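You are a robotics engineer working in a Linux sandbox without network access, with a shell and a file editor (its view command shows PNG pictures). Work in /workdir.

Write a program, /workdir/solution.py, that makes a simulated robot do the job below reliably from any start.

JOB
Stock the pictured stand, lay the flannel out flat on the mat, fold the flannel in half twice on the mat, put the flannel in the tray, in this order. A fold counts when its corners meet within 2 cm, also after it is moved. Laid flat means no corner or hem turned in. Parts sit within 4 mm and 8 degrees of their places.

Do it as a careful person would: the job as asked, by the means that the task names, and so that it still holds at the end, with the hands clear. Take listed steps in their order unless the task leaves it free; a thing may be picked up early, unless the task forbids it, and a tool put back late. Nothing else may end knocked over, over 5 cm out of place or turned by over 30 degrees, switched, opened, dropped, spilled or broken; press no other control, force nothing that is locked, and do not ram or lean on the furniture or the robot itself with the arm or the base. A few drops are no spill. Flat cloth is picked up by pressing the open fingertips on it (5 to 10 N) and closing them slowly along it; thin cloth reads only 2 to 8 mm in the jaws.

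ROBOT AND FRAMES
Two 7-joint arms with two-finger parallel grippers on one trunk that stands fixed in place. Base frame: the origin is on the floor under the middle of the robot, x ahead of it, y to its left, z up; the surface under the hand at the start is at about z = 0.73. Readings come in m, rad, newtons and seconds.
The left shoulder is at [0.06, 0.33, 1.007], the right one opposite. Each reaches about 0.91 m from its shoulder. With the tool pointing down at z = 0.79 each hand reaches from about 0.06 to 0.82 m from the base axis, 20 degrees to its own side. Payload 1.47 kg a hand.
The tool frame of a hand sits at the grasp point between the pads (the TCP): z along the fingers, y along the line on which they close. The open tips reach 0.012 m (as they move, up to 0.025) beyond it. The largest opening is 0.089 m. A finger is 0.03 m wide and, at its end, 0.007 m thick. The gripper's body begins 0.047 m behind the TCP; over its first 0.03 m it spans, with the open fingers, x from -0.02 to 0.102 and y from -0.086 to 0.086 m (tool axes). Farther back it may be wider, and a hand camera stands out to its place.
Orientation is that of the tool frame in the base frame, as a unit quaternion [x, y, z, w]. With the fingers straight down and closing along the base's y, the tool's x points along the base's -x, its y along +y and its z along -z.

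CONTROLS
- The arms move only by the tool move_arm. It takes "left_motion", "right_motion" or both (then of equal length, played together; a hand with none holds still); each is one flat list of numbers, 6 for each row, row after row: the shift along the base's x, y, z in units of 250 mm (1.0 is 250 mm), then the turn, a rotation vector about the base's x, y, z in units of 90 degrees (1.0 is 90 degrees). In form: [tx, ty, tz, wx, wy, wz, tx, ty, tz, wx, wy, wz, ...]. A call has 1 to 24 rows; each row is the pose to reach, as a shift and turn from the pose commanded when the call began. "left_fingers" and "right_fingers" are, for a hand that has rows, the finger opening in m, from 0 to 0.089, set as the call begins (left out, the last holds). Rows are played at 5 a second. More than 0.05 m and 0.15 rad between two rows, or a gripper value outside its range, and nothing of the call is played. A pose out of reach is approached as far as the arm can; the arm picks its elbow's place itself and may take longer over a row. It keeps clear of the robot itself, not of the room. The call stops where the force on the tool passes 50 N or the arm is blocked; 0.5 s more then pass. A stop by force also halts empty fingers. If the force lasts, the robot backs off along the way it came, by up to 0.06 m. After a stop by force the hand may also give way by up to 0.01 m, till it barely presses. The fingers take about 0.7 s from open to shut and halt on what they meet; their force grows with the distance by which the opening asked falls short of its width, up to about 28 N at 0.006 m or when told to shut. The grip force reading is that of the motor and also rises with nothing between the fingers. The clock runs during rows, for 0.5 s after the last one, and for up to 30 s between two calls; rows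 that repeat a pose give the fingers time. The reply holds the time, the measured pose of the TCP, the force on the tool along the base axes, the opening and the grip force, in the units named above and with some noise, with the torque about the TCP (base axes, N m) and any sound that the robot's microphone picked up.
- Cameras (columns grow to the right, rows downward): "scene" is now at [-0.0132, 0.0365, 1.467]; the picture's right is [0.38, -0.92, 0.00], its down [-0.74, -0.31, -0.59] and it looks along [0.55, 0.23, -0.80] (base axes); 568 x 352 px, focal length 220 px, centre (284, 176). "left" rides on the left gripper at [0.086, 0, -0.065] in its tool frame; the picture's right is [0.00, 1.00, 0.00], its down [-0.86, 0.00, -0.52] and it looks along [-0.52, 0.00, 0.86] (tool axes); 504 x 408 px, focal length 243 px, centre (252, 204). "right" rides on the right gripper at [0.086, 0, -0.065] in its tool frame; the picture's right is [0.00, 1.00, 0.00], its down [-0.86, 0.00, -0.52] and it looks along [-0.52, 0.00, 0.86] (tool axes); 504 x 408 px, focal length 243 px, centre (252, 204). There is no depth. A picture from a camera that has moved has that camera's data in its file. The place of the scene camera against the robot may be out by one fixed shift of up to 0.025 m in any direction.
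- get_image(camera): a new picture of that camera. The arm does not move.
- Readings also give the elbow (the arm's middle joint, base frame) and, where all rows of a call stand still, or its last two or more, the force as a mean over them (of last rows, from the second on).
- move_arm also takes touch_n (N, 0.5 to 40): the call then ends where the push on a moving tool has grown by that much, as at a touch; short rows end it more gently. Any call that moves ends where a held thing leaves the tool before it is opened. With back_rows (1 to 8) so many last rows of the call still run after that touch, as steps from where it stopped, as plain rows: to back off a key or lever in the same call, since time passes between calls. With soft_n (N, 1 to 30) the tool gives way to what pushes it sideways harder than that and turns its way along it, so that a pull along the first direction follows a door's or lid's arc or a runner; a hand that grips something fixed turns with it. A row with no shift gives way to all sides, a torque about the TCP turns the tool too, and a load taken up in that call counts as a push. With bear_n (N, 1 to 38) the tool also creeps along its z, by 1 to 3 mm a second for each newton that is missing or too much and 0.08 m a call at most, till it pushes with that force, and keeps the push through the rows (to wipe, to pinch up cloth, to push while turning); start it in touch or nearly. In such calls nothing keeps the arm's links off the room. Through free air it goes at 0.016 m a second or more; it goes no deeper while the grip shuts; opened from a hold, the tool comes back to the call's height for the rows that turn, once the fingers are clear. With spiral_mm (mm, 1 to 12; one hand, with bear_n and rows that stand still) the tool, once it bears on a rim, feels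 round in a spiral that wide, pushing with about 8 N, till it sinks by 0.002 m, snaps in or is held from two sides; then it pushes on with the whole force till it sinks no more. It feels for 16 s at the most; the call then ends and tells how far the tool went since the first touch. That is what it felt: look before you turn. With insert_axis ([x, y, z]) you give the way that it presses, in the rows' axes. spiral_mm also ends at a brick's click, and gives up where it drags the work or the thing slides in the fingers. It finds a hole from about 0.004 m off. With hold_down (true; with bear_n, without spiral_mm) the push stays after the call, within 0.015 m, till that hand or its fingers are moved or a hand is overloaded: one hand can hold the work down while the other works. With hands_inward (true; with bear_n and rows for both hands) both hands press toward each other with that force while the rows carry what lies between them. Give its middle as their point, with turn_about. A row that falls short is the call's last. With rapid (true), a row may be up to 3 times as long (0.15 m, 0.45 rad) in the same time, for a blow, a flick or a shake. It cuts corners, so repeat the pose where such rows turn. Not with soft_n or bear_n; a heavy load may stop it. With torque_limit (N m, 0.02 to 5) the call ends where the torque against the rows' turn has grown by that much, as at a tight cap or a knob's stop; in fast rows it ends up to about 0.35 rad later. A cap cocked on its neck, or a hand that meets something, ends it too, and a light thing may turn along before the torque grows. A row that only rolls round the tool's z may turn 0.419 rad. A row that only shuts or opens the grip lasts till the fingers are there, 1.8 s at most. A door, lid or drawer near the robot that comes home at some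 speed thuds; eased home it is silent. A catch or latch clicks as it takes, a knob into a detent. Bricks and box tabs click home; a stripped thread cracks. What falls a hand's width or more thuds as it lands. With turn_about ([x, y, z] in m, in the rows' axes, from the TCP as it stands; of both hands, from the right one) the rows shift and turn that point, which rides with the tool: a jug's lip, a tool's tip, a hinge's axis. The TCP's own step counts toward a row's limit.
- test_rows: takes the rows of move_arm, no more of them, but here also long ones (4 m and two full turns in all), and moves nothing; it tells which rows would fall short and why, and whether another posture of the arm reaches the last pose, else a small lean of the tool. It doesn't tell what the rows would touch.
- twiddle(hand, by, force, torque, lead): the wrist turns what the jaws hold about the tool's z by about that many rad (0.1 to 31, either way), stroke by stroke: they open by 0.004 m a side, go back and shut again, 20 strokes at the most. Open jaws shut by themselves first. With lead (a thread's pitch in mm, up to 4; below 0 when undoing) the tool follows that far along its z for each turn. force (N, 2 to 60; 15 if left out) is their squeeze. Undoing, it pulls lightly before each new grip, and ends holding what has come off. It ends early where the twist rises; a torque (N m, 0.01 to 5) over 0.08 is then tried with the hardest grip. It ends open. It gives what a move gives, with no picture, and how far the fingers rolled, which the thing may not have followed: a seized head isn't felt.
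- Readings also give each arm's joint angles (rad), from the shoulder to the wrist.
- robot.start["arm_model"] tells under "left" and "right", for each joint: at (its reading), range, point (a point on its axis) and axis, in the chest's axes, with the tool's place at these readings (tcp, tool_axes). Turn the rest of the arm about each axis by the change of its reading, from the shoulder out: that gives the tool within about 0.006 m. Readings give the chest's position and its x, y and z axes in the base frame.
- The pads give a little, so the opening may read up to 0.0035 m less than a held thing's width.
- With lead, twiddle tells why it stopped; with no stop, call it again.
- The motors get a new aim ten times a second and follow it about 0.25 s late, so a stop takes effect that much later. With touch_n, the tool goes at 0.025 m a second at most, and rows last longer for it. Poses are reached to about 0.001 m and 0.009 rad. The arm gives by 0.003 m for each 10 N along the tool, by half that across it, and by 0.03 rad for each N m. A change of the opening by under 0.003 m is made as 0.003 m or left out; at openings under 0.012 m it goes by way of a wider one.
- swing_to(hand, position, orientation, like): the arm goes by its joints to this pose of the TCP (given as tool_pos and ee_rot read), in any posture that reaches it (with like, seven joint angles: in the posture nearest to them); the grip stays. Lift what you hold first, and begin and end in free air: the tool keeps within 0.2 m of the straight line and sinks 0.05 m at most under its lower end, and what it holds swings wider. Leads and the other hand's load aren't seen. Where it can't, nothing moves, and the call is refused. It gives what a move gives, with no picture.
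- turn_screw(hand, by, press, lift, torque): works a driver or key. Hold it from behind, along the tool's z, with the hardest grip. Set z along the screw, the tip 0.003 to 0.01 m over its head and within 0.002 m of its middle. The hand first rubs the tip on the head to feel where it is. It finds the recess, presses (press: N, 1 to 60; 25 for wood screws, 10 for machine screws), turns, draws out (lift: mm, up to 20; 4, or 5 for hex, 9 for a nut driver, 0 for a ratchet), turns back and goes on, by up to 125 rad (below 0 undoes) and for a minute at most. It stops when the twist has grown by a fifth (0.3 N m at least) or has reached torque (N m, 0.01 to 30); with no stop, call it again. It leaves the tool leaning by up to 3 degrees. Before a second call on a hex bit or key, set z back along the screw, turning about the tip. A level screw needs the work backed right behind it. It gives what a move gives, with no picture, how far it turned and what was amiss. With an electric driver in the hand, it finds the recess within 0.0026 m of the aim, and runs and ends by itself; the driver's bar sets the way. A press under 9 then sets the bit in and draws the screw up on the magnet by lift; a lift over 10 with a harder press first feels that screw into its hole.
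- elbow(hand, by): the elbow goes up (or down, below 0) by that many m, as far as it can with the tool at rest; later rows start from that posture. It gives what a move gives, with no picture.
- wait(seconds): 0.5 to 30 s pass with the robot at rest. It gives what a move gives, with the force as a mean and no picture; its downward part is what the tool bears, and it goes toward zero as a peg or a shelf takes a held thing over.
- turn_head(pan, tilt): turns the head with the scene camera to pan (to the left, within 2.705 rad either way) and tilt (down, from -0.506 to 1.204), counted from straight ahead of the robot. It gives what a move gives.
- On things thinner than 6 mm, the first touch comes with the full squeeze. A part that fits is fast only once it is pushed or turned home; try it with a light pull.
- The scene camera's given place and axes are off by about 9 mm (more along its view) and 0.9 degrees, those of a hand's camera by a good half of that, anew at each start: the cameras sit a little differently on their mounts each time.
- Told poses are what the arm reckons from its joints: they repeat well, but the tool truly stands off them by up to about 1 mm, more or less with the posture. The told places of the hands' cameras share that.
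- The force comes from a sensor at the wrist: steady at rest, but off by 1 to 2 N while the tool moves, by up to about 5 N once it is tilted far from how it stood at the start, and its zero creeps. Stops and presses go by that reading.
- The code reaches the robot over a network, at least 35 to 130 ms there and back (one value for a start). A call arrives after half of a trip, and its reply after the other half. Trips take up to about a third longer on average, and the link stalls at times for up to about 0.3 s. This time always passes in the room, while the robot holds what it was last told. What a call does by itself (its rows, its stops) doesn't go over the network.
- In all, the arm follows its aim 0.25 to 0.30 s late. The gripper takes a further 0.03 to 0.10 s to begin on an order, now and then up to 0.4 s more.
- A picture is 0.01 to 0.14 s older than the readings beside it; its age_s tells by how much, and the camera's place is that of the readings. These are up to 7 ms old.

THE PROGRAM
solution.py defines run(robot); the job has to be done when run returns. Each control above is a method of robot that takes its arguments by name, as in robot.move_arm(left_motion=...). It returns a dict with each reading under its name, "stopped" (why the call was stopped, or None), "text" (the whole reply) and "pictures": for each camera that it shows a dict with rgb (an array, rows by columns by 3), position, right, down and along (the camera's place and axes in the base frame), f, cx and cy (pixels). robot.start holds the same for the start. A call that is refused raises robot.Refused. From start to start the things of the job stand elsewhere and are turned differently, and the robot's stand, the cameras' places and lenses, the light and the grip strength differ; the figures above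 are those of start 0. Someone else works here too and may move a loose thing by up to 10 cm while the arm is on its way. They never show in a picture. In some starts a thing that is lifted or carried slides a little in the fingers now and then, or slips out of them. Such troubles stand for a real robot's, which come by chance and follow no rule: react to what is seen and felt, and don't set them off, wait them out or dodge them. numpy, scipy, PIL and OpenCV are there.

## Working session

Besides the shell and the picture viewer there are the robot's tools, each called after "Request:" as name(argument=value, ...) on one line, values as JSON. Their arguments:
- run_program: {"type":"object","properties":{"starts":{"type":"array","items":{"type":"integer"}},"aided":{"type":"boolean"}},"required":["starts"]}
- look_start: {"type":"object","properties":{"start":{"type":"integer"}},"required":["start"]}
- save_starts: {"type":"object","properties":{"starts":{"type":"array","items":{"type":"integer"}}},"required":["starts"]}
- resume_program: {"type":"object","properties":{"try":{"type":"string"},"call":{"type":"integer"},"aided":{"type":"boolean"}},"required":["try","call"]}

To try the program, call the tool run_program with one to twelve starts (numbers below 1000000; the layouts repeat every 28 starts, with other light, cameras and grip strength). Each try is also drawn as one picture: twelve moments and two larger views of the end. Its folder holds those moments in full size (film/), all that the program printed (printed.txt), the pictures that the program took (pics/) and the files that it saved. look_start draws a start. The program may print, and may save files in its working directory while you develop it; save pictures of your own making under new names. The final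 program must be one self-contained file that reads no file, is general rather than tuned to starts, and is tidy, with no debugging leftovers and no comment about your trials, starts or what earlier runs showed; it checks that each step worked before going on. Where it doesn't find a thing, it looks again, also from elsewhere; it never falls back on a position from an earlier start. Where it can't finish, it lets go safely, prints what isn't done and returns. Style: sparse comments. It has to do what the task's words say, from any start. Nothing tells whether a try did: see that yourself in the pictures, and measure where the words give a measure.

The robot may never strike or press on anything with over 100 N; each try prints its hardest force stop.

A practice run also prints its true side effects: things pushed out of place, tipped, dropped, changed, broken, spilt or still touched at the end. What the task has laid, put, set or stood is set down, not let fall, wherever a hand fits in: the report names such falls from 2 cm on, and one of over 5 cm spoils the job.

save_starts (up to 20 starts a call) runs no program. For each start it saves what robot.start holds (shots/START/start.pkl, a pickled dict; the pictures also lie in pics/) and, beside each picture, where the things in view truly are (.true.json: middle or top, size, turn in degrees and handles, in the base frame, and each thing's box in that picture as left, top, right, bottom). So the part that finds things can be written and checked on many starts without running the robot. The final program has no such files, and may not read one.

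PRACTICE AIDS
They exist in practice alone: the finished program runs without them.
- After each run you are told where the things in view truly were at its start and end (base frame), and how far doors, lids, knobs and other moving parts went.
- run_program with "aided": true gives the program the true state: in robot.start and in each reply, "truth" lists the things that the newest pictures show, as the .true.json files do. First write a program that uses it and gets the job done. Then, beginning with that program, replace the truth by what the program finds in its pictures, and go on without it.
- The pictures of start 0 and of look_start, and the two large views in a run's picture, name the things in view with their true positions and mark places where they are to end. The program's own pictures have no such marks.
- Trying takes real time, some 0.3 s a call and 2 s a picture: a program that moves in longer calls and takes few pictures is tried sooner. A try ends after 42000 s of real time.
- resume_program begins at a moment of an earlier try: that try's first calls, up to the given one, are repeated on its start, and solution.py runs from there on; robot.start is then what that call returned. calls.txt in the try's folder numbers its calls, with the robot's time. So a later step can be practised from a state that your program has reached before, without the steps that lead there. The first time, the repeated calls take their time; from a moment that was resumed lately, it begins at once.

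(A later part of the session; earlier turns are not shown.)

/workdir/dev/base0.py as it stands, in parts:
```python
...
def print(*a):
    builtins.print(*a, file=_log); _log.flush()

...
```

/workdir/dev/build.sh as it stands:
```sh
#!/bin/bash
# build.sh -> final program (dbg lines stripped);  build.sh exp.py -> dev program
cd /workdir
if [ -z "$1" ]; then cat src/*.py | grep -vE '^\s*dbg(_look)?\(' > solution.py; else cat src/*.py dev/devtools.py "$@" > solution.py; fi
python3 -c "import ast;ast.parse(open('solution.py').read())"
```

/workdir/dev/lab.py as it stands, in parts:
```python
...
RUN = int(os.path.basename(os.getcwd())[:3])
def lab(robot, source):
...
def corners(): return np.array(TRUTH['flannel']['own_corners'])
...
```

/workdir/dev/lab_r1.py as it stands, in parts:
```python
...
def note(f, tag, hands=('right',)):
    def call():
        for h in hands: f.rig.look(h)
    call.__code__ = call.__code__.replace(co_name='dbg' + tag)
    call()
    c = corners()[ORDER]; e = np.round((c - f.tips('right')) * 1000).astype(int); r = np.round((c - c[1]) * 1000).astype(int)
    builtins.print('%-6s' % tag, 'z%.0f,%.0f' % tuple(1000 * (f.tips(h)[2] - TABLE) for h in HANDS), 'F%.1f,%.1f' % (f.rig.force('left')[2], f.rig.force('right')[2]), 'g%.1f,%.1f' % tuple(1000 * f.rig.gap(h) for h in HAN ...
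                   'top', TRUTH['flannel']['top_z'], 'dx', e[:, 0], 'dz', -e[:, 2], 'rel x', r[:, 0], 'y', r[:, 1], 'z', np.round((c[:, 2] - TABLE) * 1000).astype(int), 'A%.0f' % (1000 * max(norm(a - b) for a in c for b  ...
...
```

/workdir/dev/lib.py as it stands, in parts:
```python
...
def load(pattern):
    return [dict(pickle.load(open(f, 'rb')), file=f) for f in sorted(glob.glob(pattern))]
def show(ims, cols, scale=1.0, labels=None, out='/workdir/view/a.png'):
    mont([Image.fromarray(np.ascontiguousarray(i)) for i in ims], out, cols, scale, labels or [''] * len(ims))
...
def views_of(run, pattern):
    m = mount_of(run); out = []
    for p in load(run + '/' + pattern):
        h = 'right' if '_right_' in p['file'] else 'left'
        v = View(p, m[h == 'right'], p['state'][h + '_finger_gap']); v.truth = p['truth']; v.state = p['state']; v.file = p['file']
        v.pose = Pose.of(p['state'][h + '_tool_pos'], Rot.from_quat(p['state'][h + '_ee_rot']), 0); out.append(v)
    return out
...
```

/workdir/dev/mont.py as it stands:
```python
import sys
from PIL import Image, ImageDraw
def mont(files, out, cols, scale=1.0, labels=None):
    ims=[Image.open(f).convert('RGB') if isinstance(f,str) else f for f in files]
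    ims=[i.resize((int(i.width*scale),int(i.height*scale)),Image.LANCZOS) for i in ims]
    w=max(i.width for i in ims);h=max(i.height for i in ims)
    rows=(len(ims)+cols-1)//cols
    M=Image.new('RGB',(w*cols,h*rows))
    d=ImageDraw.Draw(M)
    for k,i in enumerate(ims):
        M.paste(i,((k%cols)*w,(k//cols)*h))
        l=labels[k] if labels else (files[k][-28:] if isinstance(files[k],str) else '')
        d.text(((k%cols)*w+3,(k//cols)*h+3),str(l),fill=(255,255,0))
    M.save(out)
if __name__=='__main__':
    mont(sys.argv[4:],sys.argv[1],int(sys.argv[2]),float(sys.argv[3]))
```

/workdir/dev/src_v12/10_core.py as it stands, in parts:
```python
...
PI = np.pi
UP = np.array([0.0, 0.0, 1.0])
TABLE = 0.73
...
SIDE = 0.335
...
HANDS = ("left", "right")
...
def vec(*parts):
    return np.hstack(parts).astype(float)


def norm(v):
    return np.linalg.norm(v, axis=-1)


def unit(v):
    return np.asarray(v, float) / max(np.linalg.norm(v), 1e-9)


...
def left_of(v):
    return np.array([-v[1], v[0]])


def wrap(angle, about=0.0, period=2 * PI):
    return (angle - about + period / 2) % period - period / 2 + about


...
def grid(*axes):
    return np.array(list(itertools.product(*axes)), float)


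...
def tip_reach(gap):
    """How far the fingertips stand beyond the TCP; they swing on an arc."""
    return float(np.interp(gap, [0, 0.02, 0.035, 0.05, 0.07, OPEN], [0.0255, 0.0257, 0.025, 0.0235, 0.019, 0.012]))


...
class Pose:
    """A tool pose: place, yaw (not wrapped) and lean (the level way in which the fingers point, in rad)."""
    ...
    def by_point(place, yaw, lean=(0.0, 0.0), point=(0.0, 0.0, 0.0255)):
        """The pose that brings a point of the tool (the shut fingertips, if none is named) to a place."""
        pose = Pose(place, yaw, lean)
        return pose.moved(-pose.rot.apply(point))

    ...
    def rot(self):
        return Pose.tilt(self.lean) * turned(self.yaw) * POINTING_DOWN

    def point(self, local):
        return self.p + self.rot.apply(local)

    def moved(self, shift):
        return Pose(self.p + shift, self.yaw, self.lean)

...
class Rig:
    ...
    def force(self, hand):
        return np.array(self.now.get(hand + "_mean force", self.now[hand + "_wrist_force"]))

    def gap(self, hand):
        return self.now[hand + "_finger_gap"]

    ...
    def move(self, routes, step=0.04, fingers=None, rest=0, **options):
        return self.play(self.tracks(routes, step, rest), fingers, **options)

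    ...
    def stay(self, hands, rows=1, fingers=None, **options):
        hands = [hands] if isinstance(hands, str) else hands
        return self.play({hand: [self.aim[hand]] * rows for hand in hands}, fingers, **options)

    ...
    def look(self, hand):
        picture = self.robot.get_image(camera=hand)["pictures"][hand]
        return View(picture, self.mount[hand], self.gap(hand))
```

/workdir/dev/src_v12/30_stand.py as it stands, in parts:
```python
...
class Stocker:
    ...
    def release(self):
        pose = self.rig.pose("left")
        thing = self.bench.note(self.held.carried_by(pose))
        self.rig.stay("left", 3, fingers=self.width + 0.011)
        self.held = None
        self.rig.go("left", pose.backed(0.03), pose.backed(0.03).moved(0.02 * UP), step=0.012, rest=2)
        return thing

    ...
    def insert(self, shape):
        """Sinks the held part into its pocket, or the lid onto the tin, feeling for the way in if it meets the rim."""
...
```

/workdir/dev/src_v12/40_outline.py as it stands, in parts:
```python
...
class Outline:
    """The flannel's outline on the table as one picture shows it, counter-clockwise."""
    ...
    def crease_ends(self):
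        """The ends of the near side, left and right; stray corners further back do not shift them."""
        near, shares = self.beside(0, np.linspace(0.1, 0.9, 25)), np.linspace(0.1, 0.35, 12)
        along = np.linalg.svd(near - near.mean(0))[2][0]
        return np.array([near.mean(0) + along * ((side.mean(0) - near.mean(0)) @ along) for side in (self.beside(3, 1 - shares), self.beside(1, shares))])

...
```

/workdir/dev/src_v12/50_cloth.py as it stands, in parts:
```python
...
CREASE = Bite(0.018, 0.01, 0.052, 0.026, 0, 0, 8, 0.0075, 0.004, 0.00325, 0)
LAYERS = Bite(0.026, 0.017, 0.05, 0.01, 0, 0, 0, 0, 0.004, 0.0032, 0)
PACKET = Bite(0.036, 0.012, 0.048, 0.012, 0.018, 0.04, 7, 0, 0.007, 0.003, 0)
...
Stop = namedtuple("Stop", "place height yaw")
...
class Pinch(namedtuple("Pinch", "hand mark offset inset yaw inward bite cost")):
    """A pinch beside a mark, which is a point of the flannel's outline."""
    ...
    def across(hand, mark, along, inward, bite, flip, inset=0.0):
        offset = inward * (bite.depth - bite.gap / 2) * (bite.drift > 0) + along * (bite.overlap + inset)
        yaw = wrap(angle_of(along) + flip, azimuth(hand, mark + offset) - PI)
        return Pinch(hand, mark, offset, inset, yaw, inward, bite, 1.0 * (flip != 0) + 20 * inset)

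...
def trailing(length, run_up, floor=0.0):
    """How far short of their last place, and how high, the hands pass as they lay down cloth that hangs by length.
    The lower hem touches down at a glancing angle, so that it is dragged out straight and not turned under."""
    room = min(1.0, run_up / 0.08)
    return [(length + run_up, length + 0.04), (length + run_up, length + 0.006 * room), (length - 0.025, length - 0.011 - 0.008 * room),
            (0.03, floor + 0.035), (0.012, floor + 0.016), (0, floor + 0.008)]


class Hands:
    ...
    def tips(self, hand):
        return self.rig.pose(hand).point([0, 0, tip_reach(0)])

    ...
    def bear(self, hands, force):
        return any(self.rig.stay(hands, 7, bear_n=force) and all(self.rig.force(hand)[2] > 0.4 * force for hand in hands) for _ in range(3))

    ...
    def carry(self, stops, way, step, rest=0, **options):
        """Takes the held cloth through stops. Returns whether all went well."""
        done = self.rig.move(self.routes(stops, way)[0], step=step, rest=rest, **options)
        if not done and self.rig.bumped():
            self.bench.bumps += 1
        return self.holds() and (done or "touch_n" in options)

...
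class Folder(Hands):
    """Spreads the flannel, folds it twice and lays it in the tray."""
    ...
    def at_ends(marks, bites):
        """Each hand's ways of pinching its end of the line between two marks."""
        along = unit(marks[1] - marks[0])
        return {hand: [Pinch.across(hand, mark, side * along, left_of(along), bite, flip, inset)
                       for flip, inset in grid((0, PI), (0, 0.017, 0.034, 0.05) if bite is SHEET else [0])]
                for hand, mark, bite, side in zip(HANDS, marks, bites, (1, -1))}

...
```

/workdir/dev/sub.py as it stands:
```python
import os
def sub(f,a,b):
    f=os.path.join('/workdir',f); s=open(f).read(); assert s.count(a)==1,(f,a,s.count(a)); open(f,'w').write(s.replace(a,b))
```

Request:
resume_program(try="072_start507", call=348, aided=true)

```text
start 507: the program ran to its end; ended at 628 s after 66 calls; force stops 0; side effects: none; picture: runs/073_start507/film.png
truly, at the start (base frame, m): polishing stand middle [0.585, 0.549, 0.751], turned 44.0 degrees; wax tin middle [0.429, 0.473, 0.756], turned -113.0 degrees; buffing block middle [0.282, 0.49, 0.759], turned 106.0 degrees; wax tin lid middle [0.31, 0.637, 0.745], turned 153.0 degrees; flannel middle [0.464, 0.219, 0.754], its own corners [[0.339, 0.212, 0.735], [0.4, 0.179, 0.731], [0.556, 0.175, 0.731], [0.456, 0.347, 0.731]], 21% lying open; mat top [0.45, 0.195, 0.73], turned -90.0 degrees; cloth tray top [0.372, -0.139, 0.734], turned -96.0 degrees; leaflet middle [0.692, 0.118, 0.863], turned -96.0 degrees; polishing board middle [0.441, 0.546, 0.735], turned -87.0 degrees; tray middle [0.372, -0.139, 0.741], turned -96.0 degrees
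truly, at the end (base frame, m): polishing stand middle [0.553, 0.569, 0.751], turned 67.0 degrees; buffing block middle [0.557, 0.578, 0.767], turned 67.0 degrees; rouge bar middle [0.58, 0.632, 0.775], turned 68.0 degrees; flannel middle [0.423, 0.198, 0.736], its own corners [[0.535, 0.161, 0.735], [0.528, 0.192, 0.735], [0.513, 0.187, 0.744], [0.525, 0.154, 0.735]], 27% lying open; mat top [0.45, 0.195, 0.73], turned -90.0 degrees; cloth tray top [0.372, -0.148, 0.734], turned -93.0 degrees; tray middle [0.372, -0.148, 0.741], turned -93.0 degrees; polishing board middle [0.442, 0.546, 0.735], turned -87.0 degrees; leaflet middle [0.731, 0.118, 0.863], turned -90.0 degrees
   z59,55 F-0.8,0.2 g59.7,60.0 top 0.747 dx [130 131 126 118] dz [46 50 53 54] rel x [ -1   0  -5 -13] y [-2  0 -1 -1] z [9 5 2 1] A14
over   z10,10 F-0.6,0.1 g28.5,27.9 top 0.747 dx [128 129 124 116] dz [1 5 8 9] rel x [ -1   0  -5 -13] y [-2  0 -1 -1] z [9 5 2 1] A14
shut   z10,10 F-0.6,0.3 g0.0,0.0 top 0.747 dx [128 129 124 116] dz [1 5 8 9] rel x [ -1   0  -5 -13] y [-1  0 -1 -1] z [9 5 2 1] A14
high   z190,192 F-0.5,0.2 g0.0,0.0 top 0.747 dx [-133 -132 -137 -145] dz [183 187 190 191] rel x [ -1   0  -5 -13] y [-1  0 -1 -1] z [9 5 2 1] A14
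down   z10,10 F-0.4,0.3 g0.0,0.0 top 0.747 dx [128 129 124 116] dz [0 5 8 9] rel x [ -1   0  -5 -13] y [-1  0 -1 -1] z [10  5  2  1] A15
open   z10,10 F-0.4,0.3 g27.9,27.9 top 0.746 dx [128 129 124 116] dz [1 5 8 9] rel x [ -1   0  -5 -13] y [-1  0  0 -1] z [9 5 2 1] A14
free   z60,60 F-0.7,0.1 g60.0,60.0 top 0.747 dx [128 129 124 116] dz [51 55 58 59] rel x [ -1   0  -5 -13] y [-1  0  0 -1] z [9 5 2 1] A14
over   z10,10 F-0.5,-0.1 g27.9,27.9 top 0.747 dx [128 129 124 116] dz [1 5 8 9] rel x [ -1   0  -5 -13] y [-1  0 -1 -1] z [9 5 2 1] A14
shut   z10,10 F-0.3,0.1 g0.0,0.0 top 0.747 dx [127 128 123 115] dz [1 5 8 9] rel x [ -1   0  -5 -13] y [-1  0 -1 -1] z [9 5 2 1] A14
high   z190,192 F-0.5,0.3 g0.0,0.0 top 0.747 dx [-132 -131 -136 -144] dz [183 187 190 191] rel x [ -1   0  -5 -13] y [-1  0  0 -1] z [9 5 2 1] A14
down   z11,10 F-0.5,0.3 g0.0,0.0 top 0.747 dx [128 129 124 116] dz [1 5 8 9] rel x [ -1   0  -5 -13] y [-1  0  0 -1] z [9 5 2 1] A14
open   z11,10 F-0.5,0.2 g27.9,27.9 top 0.746 dx [128 129 124 116] dz [1 5 8 9] rel x [ -1   0  -5 -13] y [-1  0 -1 -1] z [9 5 2 1] A14
free   z60,60 F-0.3,0.2 g60.0,60.0 top 0.747 dx [128 129 124 116] dz [51 55 58 60] rel x [ -1   0  -5 -13] y [-1  0  0 -1] z [9 5 2 1] A14
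over   z6,6 F-0.2,1.6 g33.9,33.9 top 0.745 dx [129 130 125 117] dz [-3  1  4  5] rel x [ -1   0  -5 -13] y [-1  0 -1 -1] z [9 5 2 1] A14
shut   z8,6 F2.8,0.9 g2.1,0.0 top 0.752 dx [127 132 125 116] dz [-7  2  2  4] rel x [ -5   0  -7 -16] y [  2   0 -15 -16] z [13  4  4  2] A24
high   z45,44 F-0.3,0.4 g2.1,0.0 top 0.783 dx [109 114 105  97] dz [32 40 40 42] rel x [ -5   0  -9 -17] y [  2   0 -14 -14] z [12  4  4  2] A22
down   z10,10 F-0.4,0.2 g2.1,0.0 top 0.768 dx [177 193 201 191] dz [-5  5  5  5] rel x [-16   0   8  -2] y [ -5   0 -31 -38] z [15  5  5  5] A38
free   z60,60 F-0.7,0.2 g27.9,27.9 top 0.761 dx [179 194 201 191] dz [46 55 55 55] rel x [-15   0   7  -3] y [ -5   0 -31 -38] z [14  5  5  5] A38
```

```bash
cd /workdir; head -4 runs/073_start507/printed.txt; cat > dev/s1.py <<'EOF'
exec(open('/workdir/dev/lib.py').read())
import sys
ps=load('/workdir/runs/%s/p*_dbg*.pkl'%sys.argv[1])
ps=[p for p in ps if 'high' not in p['file']][int(sys.argv[2]):int(sys.argv[3])]
ps=[p for p in ps if '_left_' in p['file']]+[p for p in ps if '_right_' in p['file']]
show([p['rgb'][120:330,130:380] for p in ps],len(ps)//2,1.5,[p['file'].split('/')[-1][:-4] for p in ps])
EOF
python3 dev/s1.py 073_start507 0 10
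```

```text
down   z10,13 F0.0,6.6 g4.5,5.1 top 0.776 dx [129 130 125 117] dz [ 4  9 11 12] rel x [ -1   0  -5 -13] y [-2  0 -1 -2] z [9 4 2 1] A14
open   z10,15 F-0.3,0.5 g28.5,27.9 top 0.779 dx [128 129 124 116] dz [ 6 10 13 14] rel x [ -1   0  -5 -13] y [-2  0 -1 -1] z [9 5 2 1] A14
free   z59,55 F-0.8,0.2 g59.7,60.0 top 0.747 dx [130 131 126 118] dz [46 50 53 54] rel x [ -1   0  -5 -13] y [-2  0 -1 -1] z [9 5 2 1] A14
over   z10,10 F-0.6,0.1 g28.5,27.9 top 0.747 dx [128 129 124 116] dz [1 5 8 9] rel x [ -1   0  -5 -13] y [-2  0 -1 -1] z [9 5 2 1] A14
```

View /workdir/view/a.png

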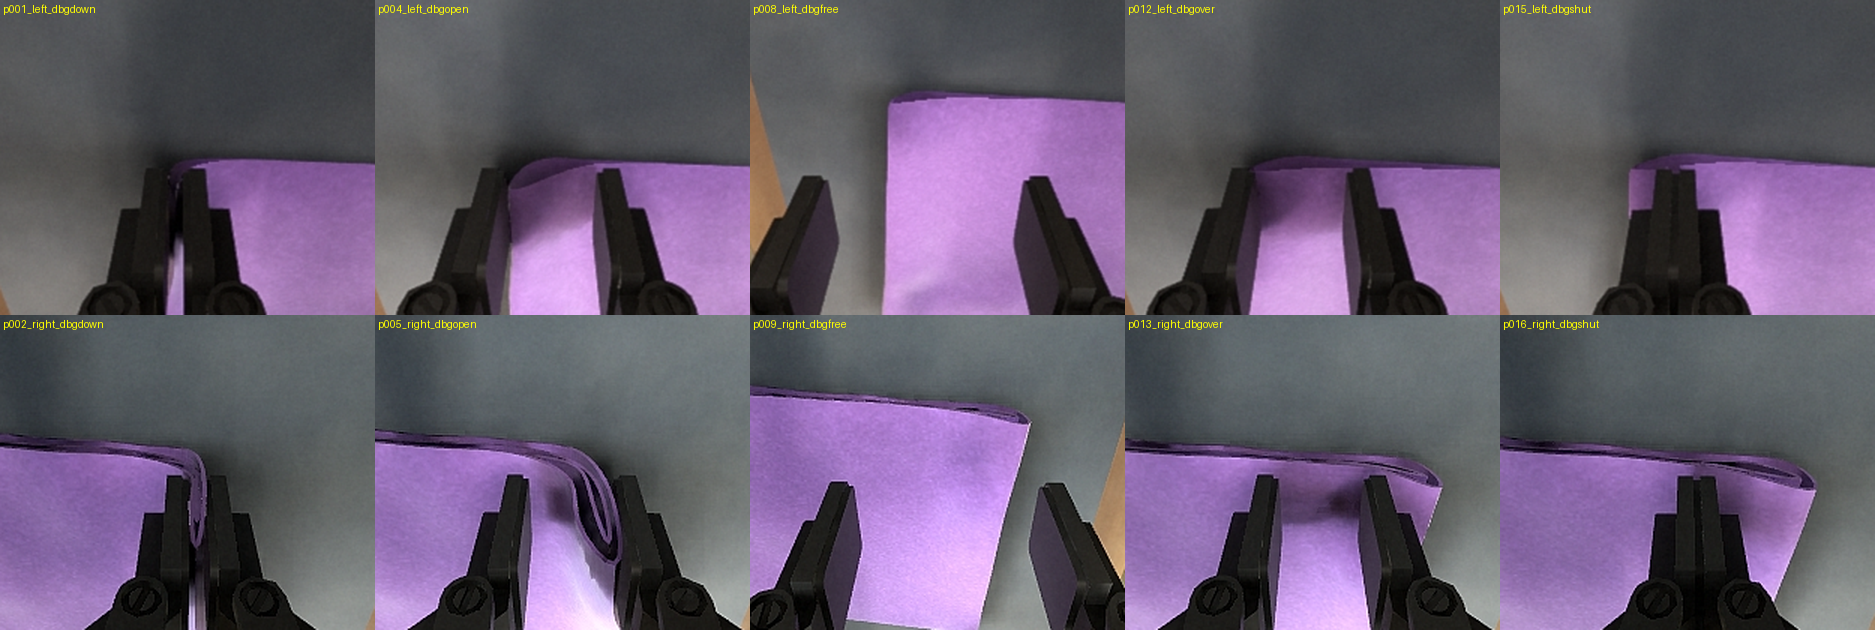

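```bash
cd /workdir
cat dev/r2.py | head -50; for r in 060 062 069 072; do for d in runs/${r}_start*; do grep -H -B2 -E "^stow" $d/printed.txt | sed 's/printed.txt//; s/runs.//' | cut -c1-170; done; done; diff dev/src_v10/50_cloth.py src/50_cloth.py | grep -E "PACKET|stow|depth" | head -20
```

```text
exec(open('/workdir/dev/lib.py').read())
for r in sorted(glob.glob('/workdir/runs/07*_start*')):
    if not glob.glob(r + '/log.txt') or 'pushed' not in open(r + '/log.txt').read(): continue
    ts = []
    for f in sorted(glob.glob(r + '/p*.pkl')):
        t = pickle.load(open(f, 'rb'))['truth']
        for n in t:
            if 'leaflet' in n or 'instr' in n or 'card' in n: ts.append(t[n])
    if ts:
        k = 'centre' if 'centre' in ts[0] else 'top'
        print(r[-12:], int(r.split('start')[-1]) % 28, np.round((np.array(ts[-1][k]) - ts[0][k]) * 1000), ts[0]['yaw'], ts[-1]['yaw'])
060_start420/-fold1 g2.3,2.3 o0.50 P11,12 z1,10,1,1 >2 t=531
060_start420/-fold2 g3.6 Q4 slid in36/30 dy31/30 g9.2 shut in35/30 dy29/28 g4.3 hang[132, 145, 150, 129] dx[127, 137, 136, 113] dy[-28, -17, -21, -30] v01 o0.26 A27 z4,3,
060_start420/:stow g4.0,4.0 hang[133, 152, 152, 146] dx[128, 146, 142, 131] dy[-21, -6, -20, -21] v0 o0.27 A23 z10,5,7,9 >4 t=697
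060_start421/-fold1 g2.4,2.4 o0.52 P5,12 z2,1,1,7 >2 t=367
060_start421/-fold2 g3.5 Q1 slid in39/33 dy29/26 g9.7 shut in37/34 dy14/11 g4.4 hang[129, 134, 135, 122] dx[130, 132, 129, 110] dy[-29, -27, -32, -35] v11 o0.27 A23 z7,5,
060_start421/:stow g4.0,6.4 hang[134, 140, 144, 140] dx[128, 134, 133, 127] dy[-7, -2, -20, -17] v0 o0.28 A18 z13,13,14,10 >4 t=523
060_start422/-fold1 g2.3,2.3 o0.50 P4,15 z2,13,1,1 >2 t=315
060_start422/-fold2 g3.7 Q2 slid in44/42 dy32/33 g10.3 shut in44/42 dy31/31 g5.3 hang[128, 132, 138, 121] dx[125, 127, 129, 111] dy[-26, -24, -24, -28] v11 o0.27 A18 z4,1
060_start422/:stow g4.4,4.4 hang[134, 143, 146, 144] dx[130, 135, 137, 129] dy[-9, -7, -13, -9] v1 o0.26 A8 z10,5,7,8 >4 t=472
060_start425/-fold1 g2.3,2.3 o0.53 P5,16 z2,13,1,1 >2 t=291
060_start425/-fold2 g3.6 Q1 slid in29/26 dy31/31 g9.2 shut in27/23 dy31/32 g4.0 hang[144, 152, 155, 135] dx[146, 150, 148, 130] dy[-17, -13, -16, -19] v11 o0.26 A21 z4,1,
060_start425/:stow g4.3,4.9 hang[132, 136, 139, 147] dx[115, 118, 115, 123] dy[-56, -56, -62, -50] v1 o0.27 A15 z10,5,7,8 >4 t=450
060_start426/-fold1 g2.3,2.3 o0.52 P6,12 z1,1,4,6 >2 t=353
060_start426/-fold2 g4.3 Q2 slid in43/38 dy32/28 g9.5 shut in44/37 dy30/28 g4.3 hang[131, 138, 143, 120] dx[126, 132, 130, 109] dy[-28, -21, -24, -29] v01 o0.27 A26 z3,2,
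060_start426/:stow g4.3,4.0 hang[132, 149, 151, 132] dx[132, 147, 146, 127] dy[-12, 2, -5, -10] v0 o0.28 A23 z10,7,5,9 >4 t=513
060_start428/-fold1 g2.4,2.4 o0.49 P15,16 z14,1,1,15 >2 t=429
060_start428/-fold2 g4.1 Q4 slid in38/34 dy25/24 g9.2 shut in37/34 dy23/22 g4.3 hang[128, 135, 135, 127] dx[122, 126, 123, 116] dy[-24, -27, -26, -30] v11 o0.26 A18 z1,1,
060_start428/:stow g4.1,5.7 hang[136, 151, 152, 148] dx[130, 141, 142, 135] dy[-20, -21, -23, -25] v1 o0.26 A21 z5,5,7,22 >4 t=584
060_start429/-fold1 g2.4,2.4 o0.50 P5,8 z8,5,3,1 >2 t=566
060_start429/-fold2 g4.1 Q1 slid in32/30 dy29/30 g8.8 shut in35/34 dy24/24 g4.8 hang[134, 139, 139, 137] dx[134, 136, 134, 127] dy[-27, -25, -29, -24] v11 o0.27 A13 z12,1
060_start429/:stow g4.1,13.3 o0.25 A11 z11,1,3,4 >3 t=695
060_start429/:stow g3.7,6.8 hang[131, 140, 142, 141] dx[130, 136, 135, 133] dy[-11, -8, -15, -7] v1 o0.26 A10 z14,5,6,9 >4 t=773
060_start431/-fold1 g2.3,2.3 o0.50 P7,10 z10,1,3,4 >2 t=364
060_start431/-fold2 g3.6 Q3 slid in50/51 dy34/34 g9.2 shut in45/48 dy35/34 g4.9 hang[128, 143, 142, 138] dx[133, 138, 136, 128] dy[-22, -23, -19, -25] v11 o0.27 A11 z1,2,
060_start431/:stow g4.9,5.6 hang[137, 151, 150, 148] dx[138, 146, 144, 138] dy[3, 3, 4, 0] v1 o0.27 A9 z5,6,10,12 >4 t=525
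060_start435/-fold1 g2.3,2.3 o0.50 P9,11 z11,1,1,4 >2 t=294
060_start435/-fold2 g3.6 Q3 slid in49/49 dy34/33 g9.2 shut in49/49 dy32/31 g4.0 hang[133, 150, 146, 132] dx[130, 143, 137, 123] dy[-25, -23, -23, -27] v11 o0.27 A21 z1,1,
060_start435/:stow g4.3,4.9 hang[139, 152, 151, 146] dx[127, 134, 130, 121] dy[-27, -29, -38, -34] v1 o0.27 A14 z5,7,9,10 >4 t=447
060_start438/-fold1 g2.5,2.5 o0.53 P7,8 z7,5,1,1 >2 t=288
060_start438/-fold2 g3.6 Q2 slid in44/43 dy34/33 g10.4 shut in43/41 dy34/33 g4.7 hang[127, 133, 136, 124] dx[125, 127, 127, 110] dy[-25, -24, -27, -28] v11 o0.26 A20 z12,
060_start438/:stow g3.6,6.1 hang[140, 149, 150, 149] dx[130, 135, 134, 127] dy[-7, -6, -14, -8] v1 o0.26 A10 z16,7,10,12 >4 t=436
060_start440/-fold1 g2.3,2.3 o0.52 P5,14 z1,4,1,1 >2 t=597
060_start440/-fold2 g3.6 Q4 slid in35/27 dy33/33 g8.8 shut in35/27 dy29/31 g3.9 hang[134, 148, 152, 128] dx[130, 143, 143, 113] dy[-26, -15, -17, -18] v01 o0.26 A30 z14,1
060_start440/:stow g3.6,3.9 hang[132, 152, 152, 131] dx[132, 149, 147, 123] dy[-1, 16, 5, 4] v0 o0.27 A29 z18,13,19,19 >4 t=756
060_start443/-fold1 g2.3,2.3 o0.52 P8,21 z2,17,1,1 >2 t=281
060_start443/-fold2 g3.6 Q3 slid in53/51 dy36/35 g9.2 shut in48/50 dy37/34 g4.0 hang[137, 144, 147, 125] dx[129, 134, 132, 112] dy[-27, -19, -23, -27] v11 o0.27 A24 z4,1,
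060_start443/:stow g4.0,4.4 hang[134, 152, 152, 146] dx[130, 142, 141, 133] dy[5, 26, 14, 16] v1 o0.27 A23 z8,5,7,8 >4 t=439
062_start448/-fold1 g2.4,2.4 v1 170,343 P6,9 far1,-9 near0,0 z1,1,1,7 >2 t=360
062_start448/-fold2 g3.7 g4.4 hang139,145,145,134 v11 A19 x-3,0,-2,-17 y-8,0,-3,-8 z4,4,2,1 >3 t=441
062_start448/:stow g3.1,4.8 hang135,149,151,149 v1 A16 x-11,0,-1,-5 y-11,0,-7,-4 z8,10,9,5 >4 t=510
062_start449/-fold1 g2.4,2.4 v1 171,342 P4,9 far-4,-8 near-1,3 z2,1,1,3 >2 t=311
062_start449/-fold2 g3.8 g4.6 hang134,143,145,136 v11 A15 x-6,0,-3,-14 y-4,0,-1,-4 z8,4,3,1 >3 t=392
062_start449/:stow g3.5,4.9 hang129,150,151,148 v1 A18 x-16,0,-1,-6 y-6,0,-7,-4 z13,8,8,6 >4 t=464
062_start450/-fold1 g2.4,2.4 v1 170,343 P9,11 far-7,1 near-2,-9 z9,1,1,1 >2 t=556
062_start450/-fold2 g3.6 g4.1 hang130,148,147,136 v01 A21 x-18,0,-4,-20 y-3,0,5,-6 z12,2,1,2 >3 t=643
062_start450/:stow g4.1,4.8 hang131,153,154,145 v1 A23 x-18,0,-1,-14 y-8,0,3,-10 z17,7,6,6 >4 t=716
062_start453/-fold1 g2.4,2.4 v1 171,340 P4,6 far6,-2 near2,-3 z2,1,1,2 >2 t=393
062_start453/-fold2 g3.6 g4.4 hang121,125,124,119 v11 A14 x3,0,-1,-11 y-4,0,0,-3 z7,6,4,4 >3 t=474
062_start453/:stow g4.0,5.2 hang135,149,149,150 v1 A16 x-14,0,-4,-5 y-7,0,-6,-3 z11,12,11,7 >4 t=546
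062_start460/-fold1 g2.4,2.4 v1 171,340 P7,9 far-6,1 near-8,-4 z5,1,1,2 >2 t=331
062_start460/-fold2 g4.0 g4.8 hang138,145,143,140 v11 A11 x-5,0,-4,-11 y0,0,6,-1 z8,3,3,1 >3 t=415
062_start460/:stow g4.4,6.4 hang129,148,146,148 v1 A14 x-13,0,-3,-6 y-4,0,4,2 z10,8,7,5 >4 t=484
062_start462/-fold1 g2.4,2.4 v1 170,344 P10,13 far0,-11 near0,-10 z8,1,1,1 >2 t=323
062_start462/-fold2 g3.5 g3.5 hang130,156,152,131 v01 A34 x-18,0,-6,-30 y-17,0,2,-16 z9,7,2,2 >3 t=406
062_start462/:stow g4.4,4.0 hang125,151,150,135 v0 A25 x-16,0,-3,-18 y-19,0,1,-12 z13,11,6,5 >4 t=475
069_start482/-even g3.6,4.0 hang134,147,149,146 v0 173,176 f0.942 A21 x-10,0,-1,-9 y-18,0,-13,-16 z9,5,1,1 >4 t=644
069_start482/-top N6 v0 173,177 f0.944 A22 x-11,0,-2,-10 y-19,0,-13,-17 z6,4,1,1 >5 t=666
069_start482/:stow d36 g12.3,9.2 v0 170,175 f0.958 A19 x-9,0,0,-8 y-16,0,-13,-17 z10,6,1,1 >5 t=709
069_start482/:stow d29 g4.4,4.8 hang131,146,148,151 v1 176,176 f0.963 A26 x-13,0,0,2 y-15,0,-26,-23 z11,9,7,6 >6 t=765
069_start484/-even g5.3,6.5 hang139,150,150,148 v1 172,173 f0.984 A24 x-4,0,-1,-9 y5,0,-3,-6 z22,2,1,1 >4 t=508
069_start484/-top N3 v1 172,173 f0.984 A23 x-5,0,-2,-9 y4,0,-2,-6 z21,2,1,1 >5 t=532
069_start484/:stow d36 g4.0,6.5 hang124,143,149,150 v0 176,171 f0.955 A23 x-5,0,-2,-6 y1,0,-11,-13 z23,8,6,5 >6 t=599
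069_start485/-even g4.4,3.1 hang141,161,163,147 v0 171,185 f0.935 A23 x-16,0,-3,-21 y-11,0,-5,-9 z7,6,1,2 >4 t=464
069_start485/-top N3 v0 171,186 f0.933 A24 x-16,0,-2,-21 y-12,0,-6,-10 z7,6,1,2 >5 t=488
069_start485/:stow d29 g11.9,2.7 v0 171,185 f0.938 A24 x-15,0,-3,-21 y-13,0,-6,-11 z7,6,1,2 >5 t=538
069_start485/:stow d36 g3.1,4.8 hang127,150,152,136 v0 174,182 f0.950 A28 x-20,0,-4,-20 y-16,0,-20,-19 z15,10,6,6 >6 t=603
069_start495/-even g5.1,4.0 hang115,145,146,133 v0 173,186 f0.943 A36 x-21,0,1,-19 y-7,0,5,-25 z22,8,6,1 >4 t=466
069_start495/-top N6 v0 174,185 f0.943 A36 x-21,0,1,-18 y-8,0,5,-25 z23,7,6,1 >5 t=488
069_start495/:stow d29 g4.0,2.9 v0 198,206 f0.805 P33,58 far-31,-88 near14,-143 z20,5,5,5 >0 t=552
069_start497/-even g4.1,6.1 hang134,144,149,145 v1 172,173 f0.973 A17 x-11,0,-1,-8 y-11,0,-9,-7 z5,13,5,2 >4 t=588
069_start497/-top N3 v1 172,174 f0.972 A17 x-10,0,-1,-8 y-11,0,-8,-7 z4,12,4,2 >5 t=611
069_start497/:stow d29 g3.2,11.6 v0 170,175 f0.960 A17 x-9,0,0,-7 y-12,0,-9,-8 z5,12,4,2 >5 t=660
069_start497/:stow d36 g3.2,4.1 hang132,146,150,147 v1 172,173 f0.969 A21 x-13,0,-1,-3 y-15,0,-17,-12 z9,17,9,6 >6 t=723
069_start498/-even g4.3,5.5 hang141,153,150,151 v0 174,175 f0.956 A27 x-7,0,-3,-10 y9,0,-6,-7 z23,5,2,1 >4 t=435
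069_start498/-top N6 v0 176,173 f0.961 A25 x-8,0,-3,-10 y5,0,-6,-7 z23,6,1,1 >5 t=457
069_start498/:stow d36 g3.5,4.1 hang129,145,142,151 v0 173,174 f0.957 A25 x-6,0,-3,-2 y7,0,-6,-5 z27,9,7,5 >6 t=519
069_start503/-even g4.3,4.9 hang129,149,153,136 v0 176,182 f0.933 A27 x-15,0,2,-18 y-21,0,-6,-15 z12,4,1,1 >4 t=735
069_start503/-top N6 v0 176,182 f0.932 A28 x-15,0,2,-17 y-22,0,-6,-16 z11,4,1,1 >5 t=756
069_start503/:stow d29 g3.2,4.3 hang131,151,155,147 v0 174,181 f0.943 A25 x-18,0,-2,-15 y-16,0,-12,-15 z16,10,5,5 >6 t=815
072_start504/-fold2 g3.9 g4.4 hang123,145,145,134 172,181 f.955 A20 x-19,0,-1,-20 y0,0,7,0 z7,4,2,2 >3 t=627
072_start504/-press  172,181 f.957 A20 x-19,0,-1,-20 y0,0,7,0 z7,4,2,2 >4 t=662
072_start504/:stow d35 g4.4,4.4 hang129,154,153,143 173,179 f.960 A22 x-22,0,-2,-16 y-4,0,2,-5 z11,10,9,6 >5 t=728
072_start506/-fold2 g3.6 g4.7 hang133,145,143,140 173,176 f.979 A11 x-8,0,-3,-10 y1,0,7,-2 z6,1,1,1 >3 t=692
072_start506/-press  173,176 f.978 A11 x-8,0,-3,-10 y1,0,7,-2 z6,1,1,1 >4 t=694
072_start506/:stow d34 g4.4,6.1 hang128,153,152,152 178,174 f.961 A20 x-19,0,-4,-7 y-6,0,4,3 z9,8,7,5 >5 t=754
072_start507/-fold2 g4.5 g4.8 hang132,139,139,132 173,174 f.970 A14 x-1,0,-5,-13 y-2,0,-1,-1 z9,5,2,1 >3 t=572
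072_start507/-press  170,178 f.978 A14 x-6,0,-5,-13 y-3,0,-1,-1 z9,5,2,1 >4 t=608
072_start507/:stow d36 g3.6,4.8 hang131,151,152,150 171,173 f.968 A20 x-15,0,-5,-9 y-12,0,-12,-9 z14,10,8,6 >5 t=672
072_start513/-fold2 g3.6 g4.4 hang129,143,141,134 171,177 f.966 A17 x-12,0,-5,-16 y-1,0,5,-6 z8,5,4,4 >3 t=642
072_start513/-press  172,177 f.966 A17 x-12,0,-5,-16 y-1,0,5,-6 z8,5,4,4 >4 t=645
072_start513/:stow d31 g4.8,3.6 hang146,162,159,153 171,180 f.974 A17 x-12,0,-3,-14 y-3,0,6,-7 z12,9,8,8 >5 t=708
072_start515/-fold2 g3.9 g4.7 hang124,134,135,125 172,176 f.970 A19 x-4,0,-4,-18 y-5,0,-2,-6 z15,1,1,4 >3 t=1107
072_start515/-press  172,179 f.976 A19 x-9,0,-4,-18 y-7,0,-1,-6 z13,1,1,3 >4 t=1139
072_start515/:stow d37 g2.7,3.9 171,174 f.963 A20 x-16,0,-3,-16 y-8,0,-3,-8 z13,3,2,4 >4 t=1185
072_start515/:stow d32 g3.9,4.3 hang131,149,151,151 174,173 f.977 A25 x-18,0,-3,-5 y-16,0,-19,-17 z18,11,11,8 >5 t=1247
072_start518/-fold2 g4.1 g4.8 hang121,129,129,111 174,175 f.967 A25 x-1,0,-3,-24 y1,0,5,-5 z8,6,2,5 >3 t=713
072_start518/-press  170,181 f.964 A24 x-13,0,-2,-23 y-4,0,5,-5 z7,7,2,5 >4 t=736
072_start518/:stow d35 g0.0,12.0 170,180 f.964 A23 x-13,0,-1,-21 y-5,0,5,-6 z7,7,3,5 >4 t=776
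072_start518/:stow d34 g3.6,4.3 hang133,152,152,152 176,172 f.956 A18 x-15,0,-3,-4 y-9,0,2,0 z12,15,12,11 >5 t=835
072_start519/-fold2 g3.6 g4.3 hang119,136,132,128 171,176 f.962 A17 x-12,0,-2,-16 y5,0,7,-2 z5,1,1,1 >3 t=739
072_start519/-press  168,178 f.973 A17 x-12,0,-2,-16 y4,0,7,-3 z5,1,1,1 >4 t=773
072_start519/:stow d32 g4.1,5.3 hang110,158,155,153 172,178 f.964 A47 x-46,0,-3,-8 y11,0,4,-1 z11,8,6,5 >5 t=839
072_start526/-fold2 g3.6 g3.9 hang131,147,142,139 175,180 f.959 A20 x-13,0,-2,-14 y-8,0,4,-5 z12,2,1,1 >3 t=768
072_start526/-press  175,180 f.959 A20 x-13,0,-2,-14 y-8,0,4,-5 z12,2,1,1 >4 t=769
072_start526/:stow d38 g4.5,4.8 hang128,153,151,145 173,179 f.953 A26 x-21,0,-4,-15 y-9,0,-3,-13 z18,6,5,5 >5 t=835
072_start531/-fold2 g3.6 g4.4 hang136,144,145,137 175,175 f.963 A18 x-4,0,-4,-16 y-4,0,0,-6 z6,5,2,1 >3 t=677
072_start531/-press  172,179 f.969 A18 x-7,0,-3,-16 y-6,0,0,-6 z7,6,2,1 >4 t=710
072_start531/:stow d33 g4.0,3.6 hang138,159,160,152 175,182 f.946 A25 x-19,0,-3,-14 y-16,0,-5,-10 z8,11,7,5 >5 t=768
< Bite = namedtuple("Bite", "depth overlap gap gathered drift tilt press rise top")
< PACKET = Bite(0.036, 0.012, 0.048, 0.012, 0.018, 0.04, 7, 0, 0.007)
< STOWED = PACKET._replace(gap=0.042, drift=0.015)
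> Bite = namedtuple("Bite", "depth overlap gap gathered drift tilt press rise top least sweep")
> PACKET = Bite(0.036, 0.012, 0.048, 0.012, 0.018, 0.04, 7, 0, 0.007, 0.003, 0)
<             self.release(way, 0.03 * (not cramped and all(pinch.bite.top < PACKET.top for pinch in pinches.values())))
<             self.release(spot.way, HEM.depth + 0.026)
<         return self.take_up(outline, outline.crease_ends(), [STOWED if self.in_tray(outline) else PACKET] * 2, spot)
>         pair = self.best_pair(self.at_ends(marks + STROKE.depth * inward, (STROKE, STROKE)), stops_of, -inward, 6)[1]
>         tray, depth = Clearer(self.bench).find_tray(), np.clip(outline.size[1] - BODY, 0.03, 0.044)
>         bite = PACKET._replace(depth=depth, gap=depth + PACKET.gathered, drift=depth / 2)
>         dbg("depth %.0f" % (1000 * depth))
<                  Step(self.even_out, self.is_packet, self.is_loose_packet, 0.28, PACKET.top, "bring the flannel's corners together"),
<                  Step(self.stow, self.is_stowed, self.is_loose_packet, 0.3, PACKET.top, "put the flannel in the tray")]
>                  Step(self.press_crease, self.is_packet, self.is_packet, 0.28, PACKET.top, "bring the flannel's corners together"),
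>                  Step(self.stow, self.is_stowed, self.is_packet, 0.3, PACKET.top, "put the flannel in the tray")]
```

```bash
cd /workdir; cat > dev/lab_r2.py <<'EOF'

ORDER = [2, 1, 0, 3]
def pic(f, tag, hands=('right',)):
    def call():
        for h in hands: f.rig.look(h)
    call.__code__ = call.__code__.replace(co_name='dbg' + tag)
    call()
def note(f, tag, hands=('right',)):
    pic(f, tag, hands)
    c = corners()[ORDER]; e = np.round((c - f.tips('right')) * 1000).astype(int); r = np.round((c - c[1]) * 1000).astype(int)
    text = ('hang %s y %s' % (-e[:, 2], r[:, 1]) if tag == 'high' else 'x %s y %s z %s A%.0f' % (r[:, 0], r[:, 1], np.round((c[:, 2] - TABLE) * 1000).astype(int), 1000 * max(norm(a - b) for a in c for b in c)))
    builtins.print('%-5s' % tag, 'g%.1f,%.1f' % tuple(1000 * f.rig.gap(h) for h in HANDS), text, flush=True)
def ends(f, h):
    g = f.rig.gap(h); e = f.rig.pose(h).point(grid([0], (-g / 2 - 0.003, g / 2 + 0.003), [tip_reach(g)]))
    e = e[np.argsort(e[:, 0])]
    return '%.0f/%.1f %.0f/%.1f F%.0f' % (e[0, 0] * 1000, (e[0, 2] - TABLE) * 1000, e[1, 0] * 1000, (e[1, 2] - TABLE) * 1000, f.rig.force(h)[2])
class Sweep:
    def __init__(s, f, marks, depth, overlap=0.012):
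        s.f, s.rig, s.depth = f, f.rig, depth
        s.pair = {h: p[0] for h, p in f.at_ends(marks, [PACKET._replace(depth=depth, overlap=overlap)] * 2).items()}
        s.pair = {h: p._replace(yaw=wrap(p.yaw, f.rig.aim[h].yaw, PI)) for h, p in s.pair.items()}
        s.inward = s.pair['left'].inward
        s.anchor = {h: p.mark + unit(marks[1] - marks[0]) * side * overlap + s.inward * depth for (h, p), side in zip(s.pair.items(), (1, -1))}
        s.said = []
    def pose(s, h, gap, z, tilt, slide=0.0):
        """inner finger's inner edge at the anchor, height z"""
        q = Pose((0, 0, 0), s.pair[h].yaw, s.inward * tilt)
        side = np.sign(q.rot.apply([0, 1, 0])[:2] @ s.inward)
        return Pose.by_point(vec(s.anchor[h] + s.inward * slide, z), q.yaw, q.lean, (0, side * gap / 2, tip_reach(gap)))
    def inner_z(s, h):
        q, g = s.rig.aim[h], s.rig.gap(h); side = np.sign(q.rot.apply([0, 1, 0])[:2] @ s.inward)
        return q.point((0, side * g / 2, tip_reach(g)))[2]
    def start(s, gap, tilt, press):
        s.rig.move({h: [s.pose(h, gap, TABLE + 0.05, tilt)] for h in HANDS}, fingers=gap, rest=1)
        s.rig.move({h: [s.pose(h, gap, TABLE + 0.010, tilt)] for h in HANDS}, step=0.012, rest=1)
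        if press: s.f.bear(list(HANDS), press)
        s.log('on')
    def to(s, gap, tilt, press, z=None, slide=0.0, look=True):
        s.rig.move({h: [s.pose(h, gap, s.inner_z(h) if z is None else TABLE + z, tilt, slide)] for h in HANDS}, fingers=gap, **({'bear_n': press} if press else {'rest': 1}))
        s.log('g%d' % round(gap * 1000), look)
    def log(s, tag, look=True):
        s.said.append('%s: %s' % (tag, ends(s.f, 'right')))
        if look: pic(s.f, tag)
    def shut(s, rise=0):
        rig = s.rig
        if rise: rig.move({h: [rig.aim[h].moved(rise * UP)] for h in HANDS}, rest=1)
        rig.stay(HANDS, 1, fingers=0); s.log('shut', False); builtins.print(' | '.join(s.said)); note(s.f, 'shut', HANDS)
        rig.move({h: [Pose.by_point(s.f.tips(h) + 0.02 * UP, s.pair[h].yaw)] for h in HANDS}, step=0.008, rest=1)
        pic(s.f, 'up')
        s.f.holding = dict(s.pair)
def finish(f, depth):
    places = {h: f.tips(h)[:2] for h in HANDS}; yaws = {h: f.rig.aim[h].yaw for h in HANDS}
    def along(path, step=0.022, rest=1):
        f.carry({h: [Stop(places[h] + [s, 0], up, yaws[h]) for s, up in path] for h in HANDS}, vec(-1, 0), step, rest=rest)
    L = SIDE / 2 - depth / 2
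    along([(0.12, 0.19), (L + 0.08, 0.19)], rest=2); note(f, 'high')
    path = trailing(L, 0.08, 0.0035)
    along(path[1:2], 0.02, rest=2); along(path[2:], 0.024)
    f.release(vec(-1, 0)); note(f, 'free')
def base(s):
    s.start(s.depth + 0.012, 0.04, 7)
    for g in np.linspace(s.depth + 0.012, 0.012, 5)[1:]: s.to(g, 0.04, 7)
    s.shut()
def low(s, drop=0.0045, press=7, last=0.012):
    s.start(s.depth + 0.012, drop / (s.depth + 0.018), press)
    for g in np.linspace(s.depth + 0.012, last, 5)[1:]: s.to(g, drop / (g + 0.006), press)
    s.shut()
EOF
cat > dev/lab_r2_run.py <<'EOF'
PLAN = {74: (base, 0.034), 75: (low, 0.034), 76: (base, 0.044)}
def run(robot):
    rig, bench = lab(robot, '072_start507'); f = Folder(bench); bench.lowest = TABLE + 0.13
    C, D = f.tips('left')[:2], f.tips('right')[:2]; a = unit(D - C)
    f.holding = {'left': Pinch.across('left', C, a, left_of(a), CREASE, 0), 'right': Pinch.across('right', D, -a, left_of(a), LAYERS, 0)}
    f.release(vec(-1, 0))
    how, depth = PLAN[RUN]
    builtins.print(how.__name__, depth)
    s = Sweep(f, MARKS, depth); how(s); finish(f, depth)
EOF
python3 - <<'EOF'
exec(open('/workdir/dev/lib.py').read())
v=views_of('/workdir/runs/072_start507','p356*')[0]
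o=Outline(v,vec(.38,.16),.9,PACKET.top); print(o.crease_ends().tolist(), o.size)
open('/workdir/dev/lab_r2.py','a').write('MARKS = np.array(%s)\n'%o.crease_ends().round(4).tolist())
EOF
dev/build.sh dev/lab.py dev/lab_r2.py dev/lab_r2_run.py
```

```text
[[0.3057465370824489, 0.24370398758381698], [0.29232926590665886, 0.07572790528030604]] [0.1728 0.1737]
```

```bash
cd /workdir; python3 - <<'EOF'
import sys; sys.path.insert(0,'dev')
from sub import sub
sub('dev/lab_r2.py',"Stop(places[h] + [s, 0], up, yaws[h]) for s, up in path] for h in HANDS}, vec(-1, 0)","Stop(places[h] + s * inward, up, yaws[h]) for s, up in path] for h in HANDS}, -inward")
sub('dev/lab_r2.py',"    places = {h: f.tips(h)[:2] for h in HANDS}; yaws","    inward = f.holding['left'].inward\n    places = {h: f.tips(h)[:2] for h in HANDS}; yaws")
sub('dev/lab_r2.py',"f.release(vec(-1, 0)); note(f, 'free')","f.release(-inward); note(f, 'free')")
EOF
dev/build.sh dev/lab.py dev/lab_r2.py dev/lab_r2_run.py
```

```text
(no output)
```

Request:
resume_program(try="072_start507", call=348, aided=true)

```text
start 507: the program ran to its end; ended at 590 s after 26 calls; force stops 0; side effects: none; picture: runs/074_start507/film.png
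truly, at the start (base frame, m): polishing stand middle [0.585, 0.549, 0.751], turned 44.0 degrees; wax tin middle [0.429, 0.473, 0.756], turned -113.0 degrees; buffing block middle [0.282, 0.49, 0.759], turned 106.0 degrees; wax tin lid middle [0.31, 0.637, 0.745], turned 153.0 degrees; flannel middle [0.464, 0.219, 0.754], its own corners [[0.339, 0.212, 0.735], [0.4, 0.179, 0.731], [0.556, 0.175, 0.731], [0.456, 0.347, 0.731]], 21% lying open; mat top [0.45, 0.195, 0.73], turned -90.0 degrees; cloth tray top [0.372, -0.139, 0.734], turned -96.0 degrees; leaflet middle [0.692, 0.118, 0.863], turned -96.0 degrees; polishing board middle [0.441, 0.546, 0.735], turned -87.0 degrees; tray middle [0.372, -0.139, 0.741], turned -96.0 degrees
truly, at the end (base frame, m): polishing stand middle [0.553, 0.569, 0.751], turned 67.0 degrees; buffing block middle [0.557, 0.578, 0.767], turned 67.0 degrees; rouge bar middle [0.58, 0.632, 0.775], turned 68.0 degrees; wax tin lid middle [0.531, 0.518, 0.779], turned 160.0 degrees; flannel middle [0.39, 0.155, 0.733], its own corners [[0.467, 0.069, 0.733], [0.474, 0.082, 0.735], [0.467, 0.078, 0.74], [0.461, 0.071, 0.731]], 27% lying open; mat top [0.45, 0.195, 0.73], turned -90.0 degrees; cloth tray top [0.372, -0.148, 0.734], turned -93.0 degrees; tray middle [0.372, -0.148, 0.741], turned -93.0 degrees; polishing board middle [0.442, 0.546, 0.735], turned -87.0 degrees; leaflet middle [0.731, 0.118, 0.863], turned -90.0 degrees
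base 0.034
on: 280/0.9 332/3.4 F4 | g38: 286/2.2 330/4.1 F6 | g29: 295/2.5 330/3.6 F6 | g20: 303/3.0 330/4.1 F6 | g12: 311/3.6 331/4.4 F9 | shut: 314/4.9 328/5.4 F10
shut  g7.5,8.7 x [ -1   0  -6 -14] y [-1  0 -2 -2] z [9 5 2 1] A15
high  g3.9,6.3 hang [142 155 155 152] y [ -4   0 -10  -8]
free  g27.9,28.5 x [ -7   0  -7 -13] y [ -4   0 -13 -11] z [10  5  3  1] A17
```

```bash
cd /workdir; cat > dev/s2.py <<'EOF'
exec(open('/workdir/dev/lib.py').read())
import sys
rows=[]
for r in sys.argv[1:]:
    ps=load('/workdir/runs/%s_start*/p*_right_dbg*.pkl'%r)
    rows.append([p for p in ps if 'high' not in p['file'] and 'free' not in p['file']])
n=max(map(len,rows)); ims=[];labs=[]
for ps in rows:
    ims+=[p['rgb'][175:275,165:335] for p in ps]+[np.zeros((100,170,3),np.uint8)]*(n-len(ps)); labs+=[p['file'].split('/')[-2][:3]+p['file'].split('dbg')[-1][:-4] for p in ps]+['']*(n-len(ps))
show(ims,n if len(rows)>1 else 4,11.0/n if len(rows)>1 else 2.6,labs)
EOF
python3 dev/s2.py 074
```

```text
(no output)
```

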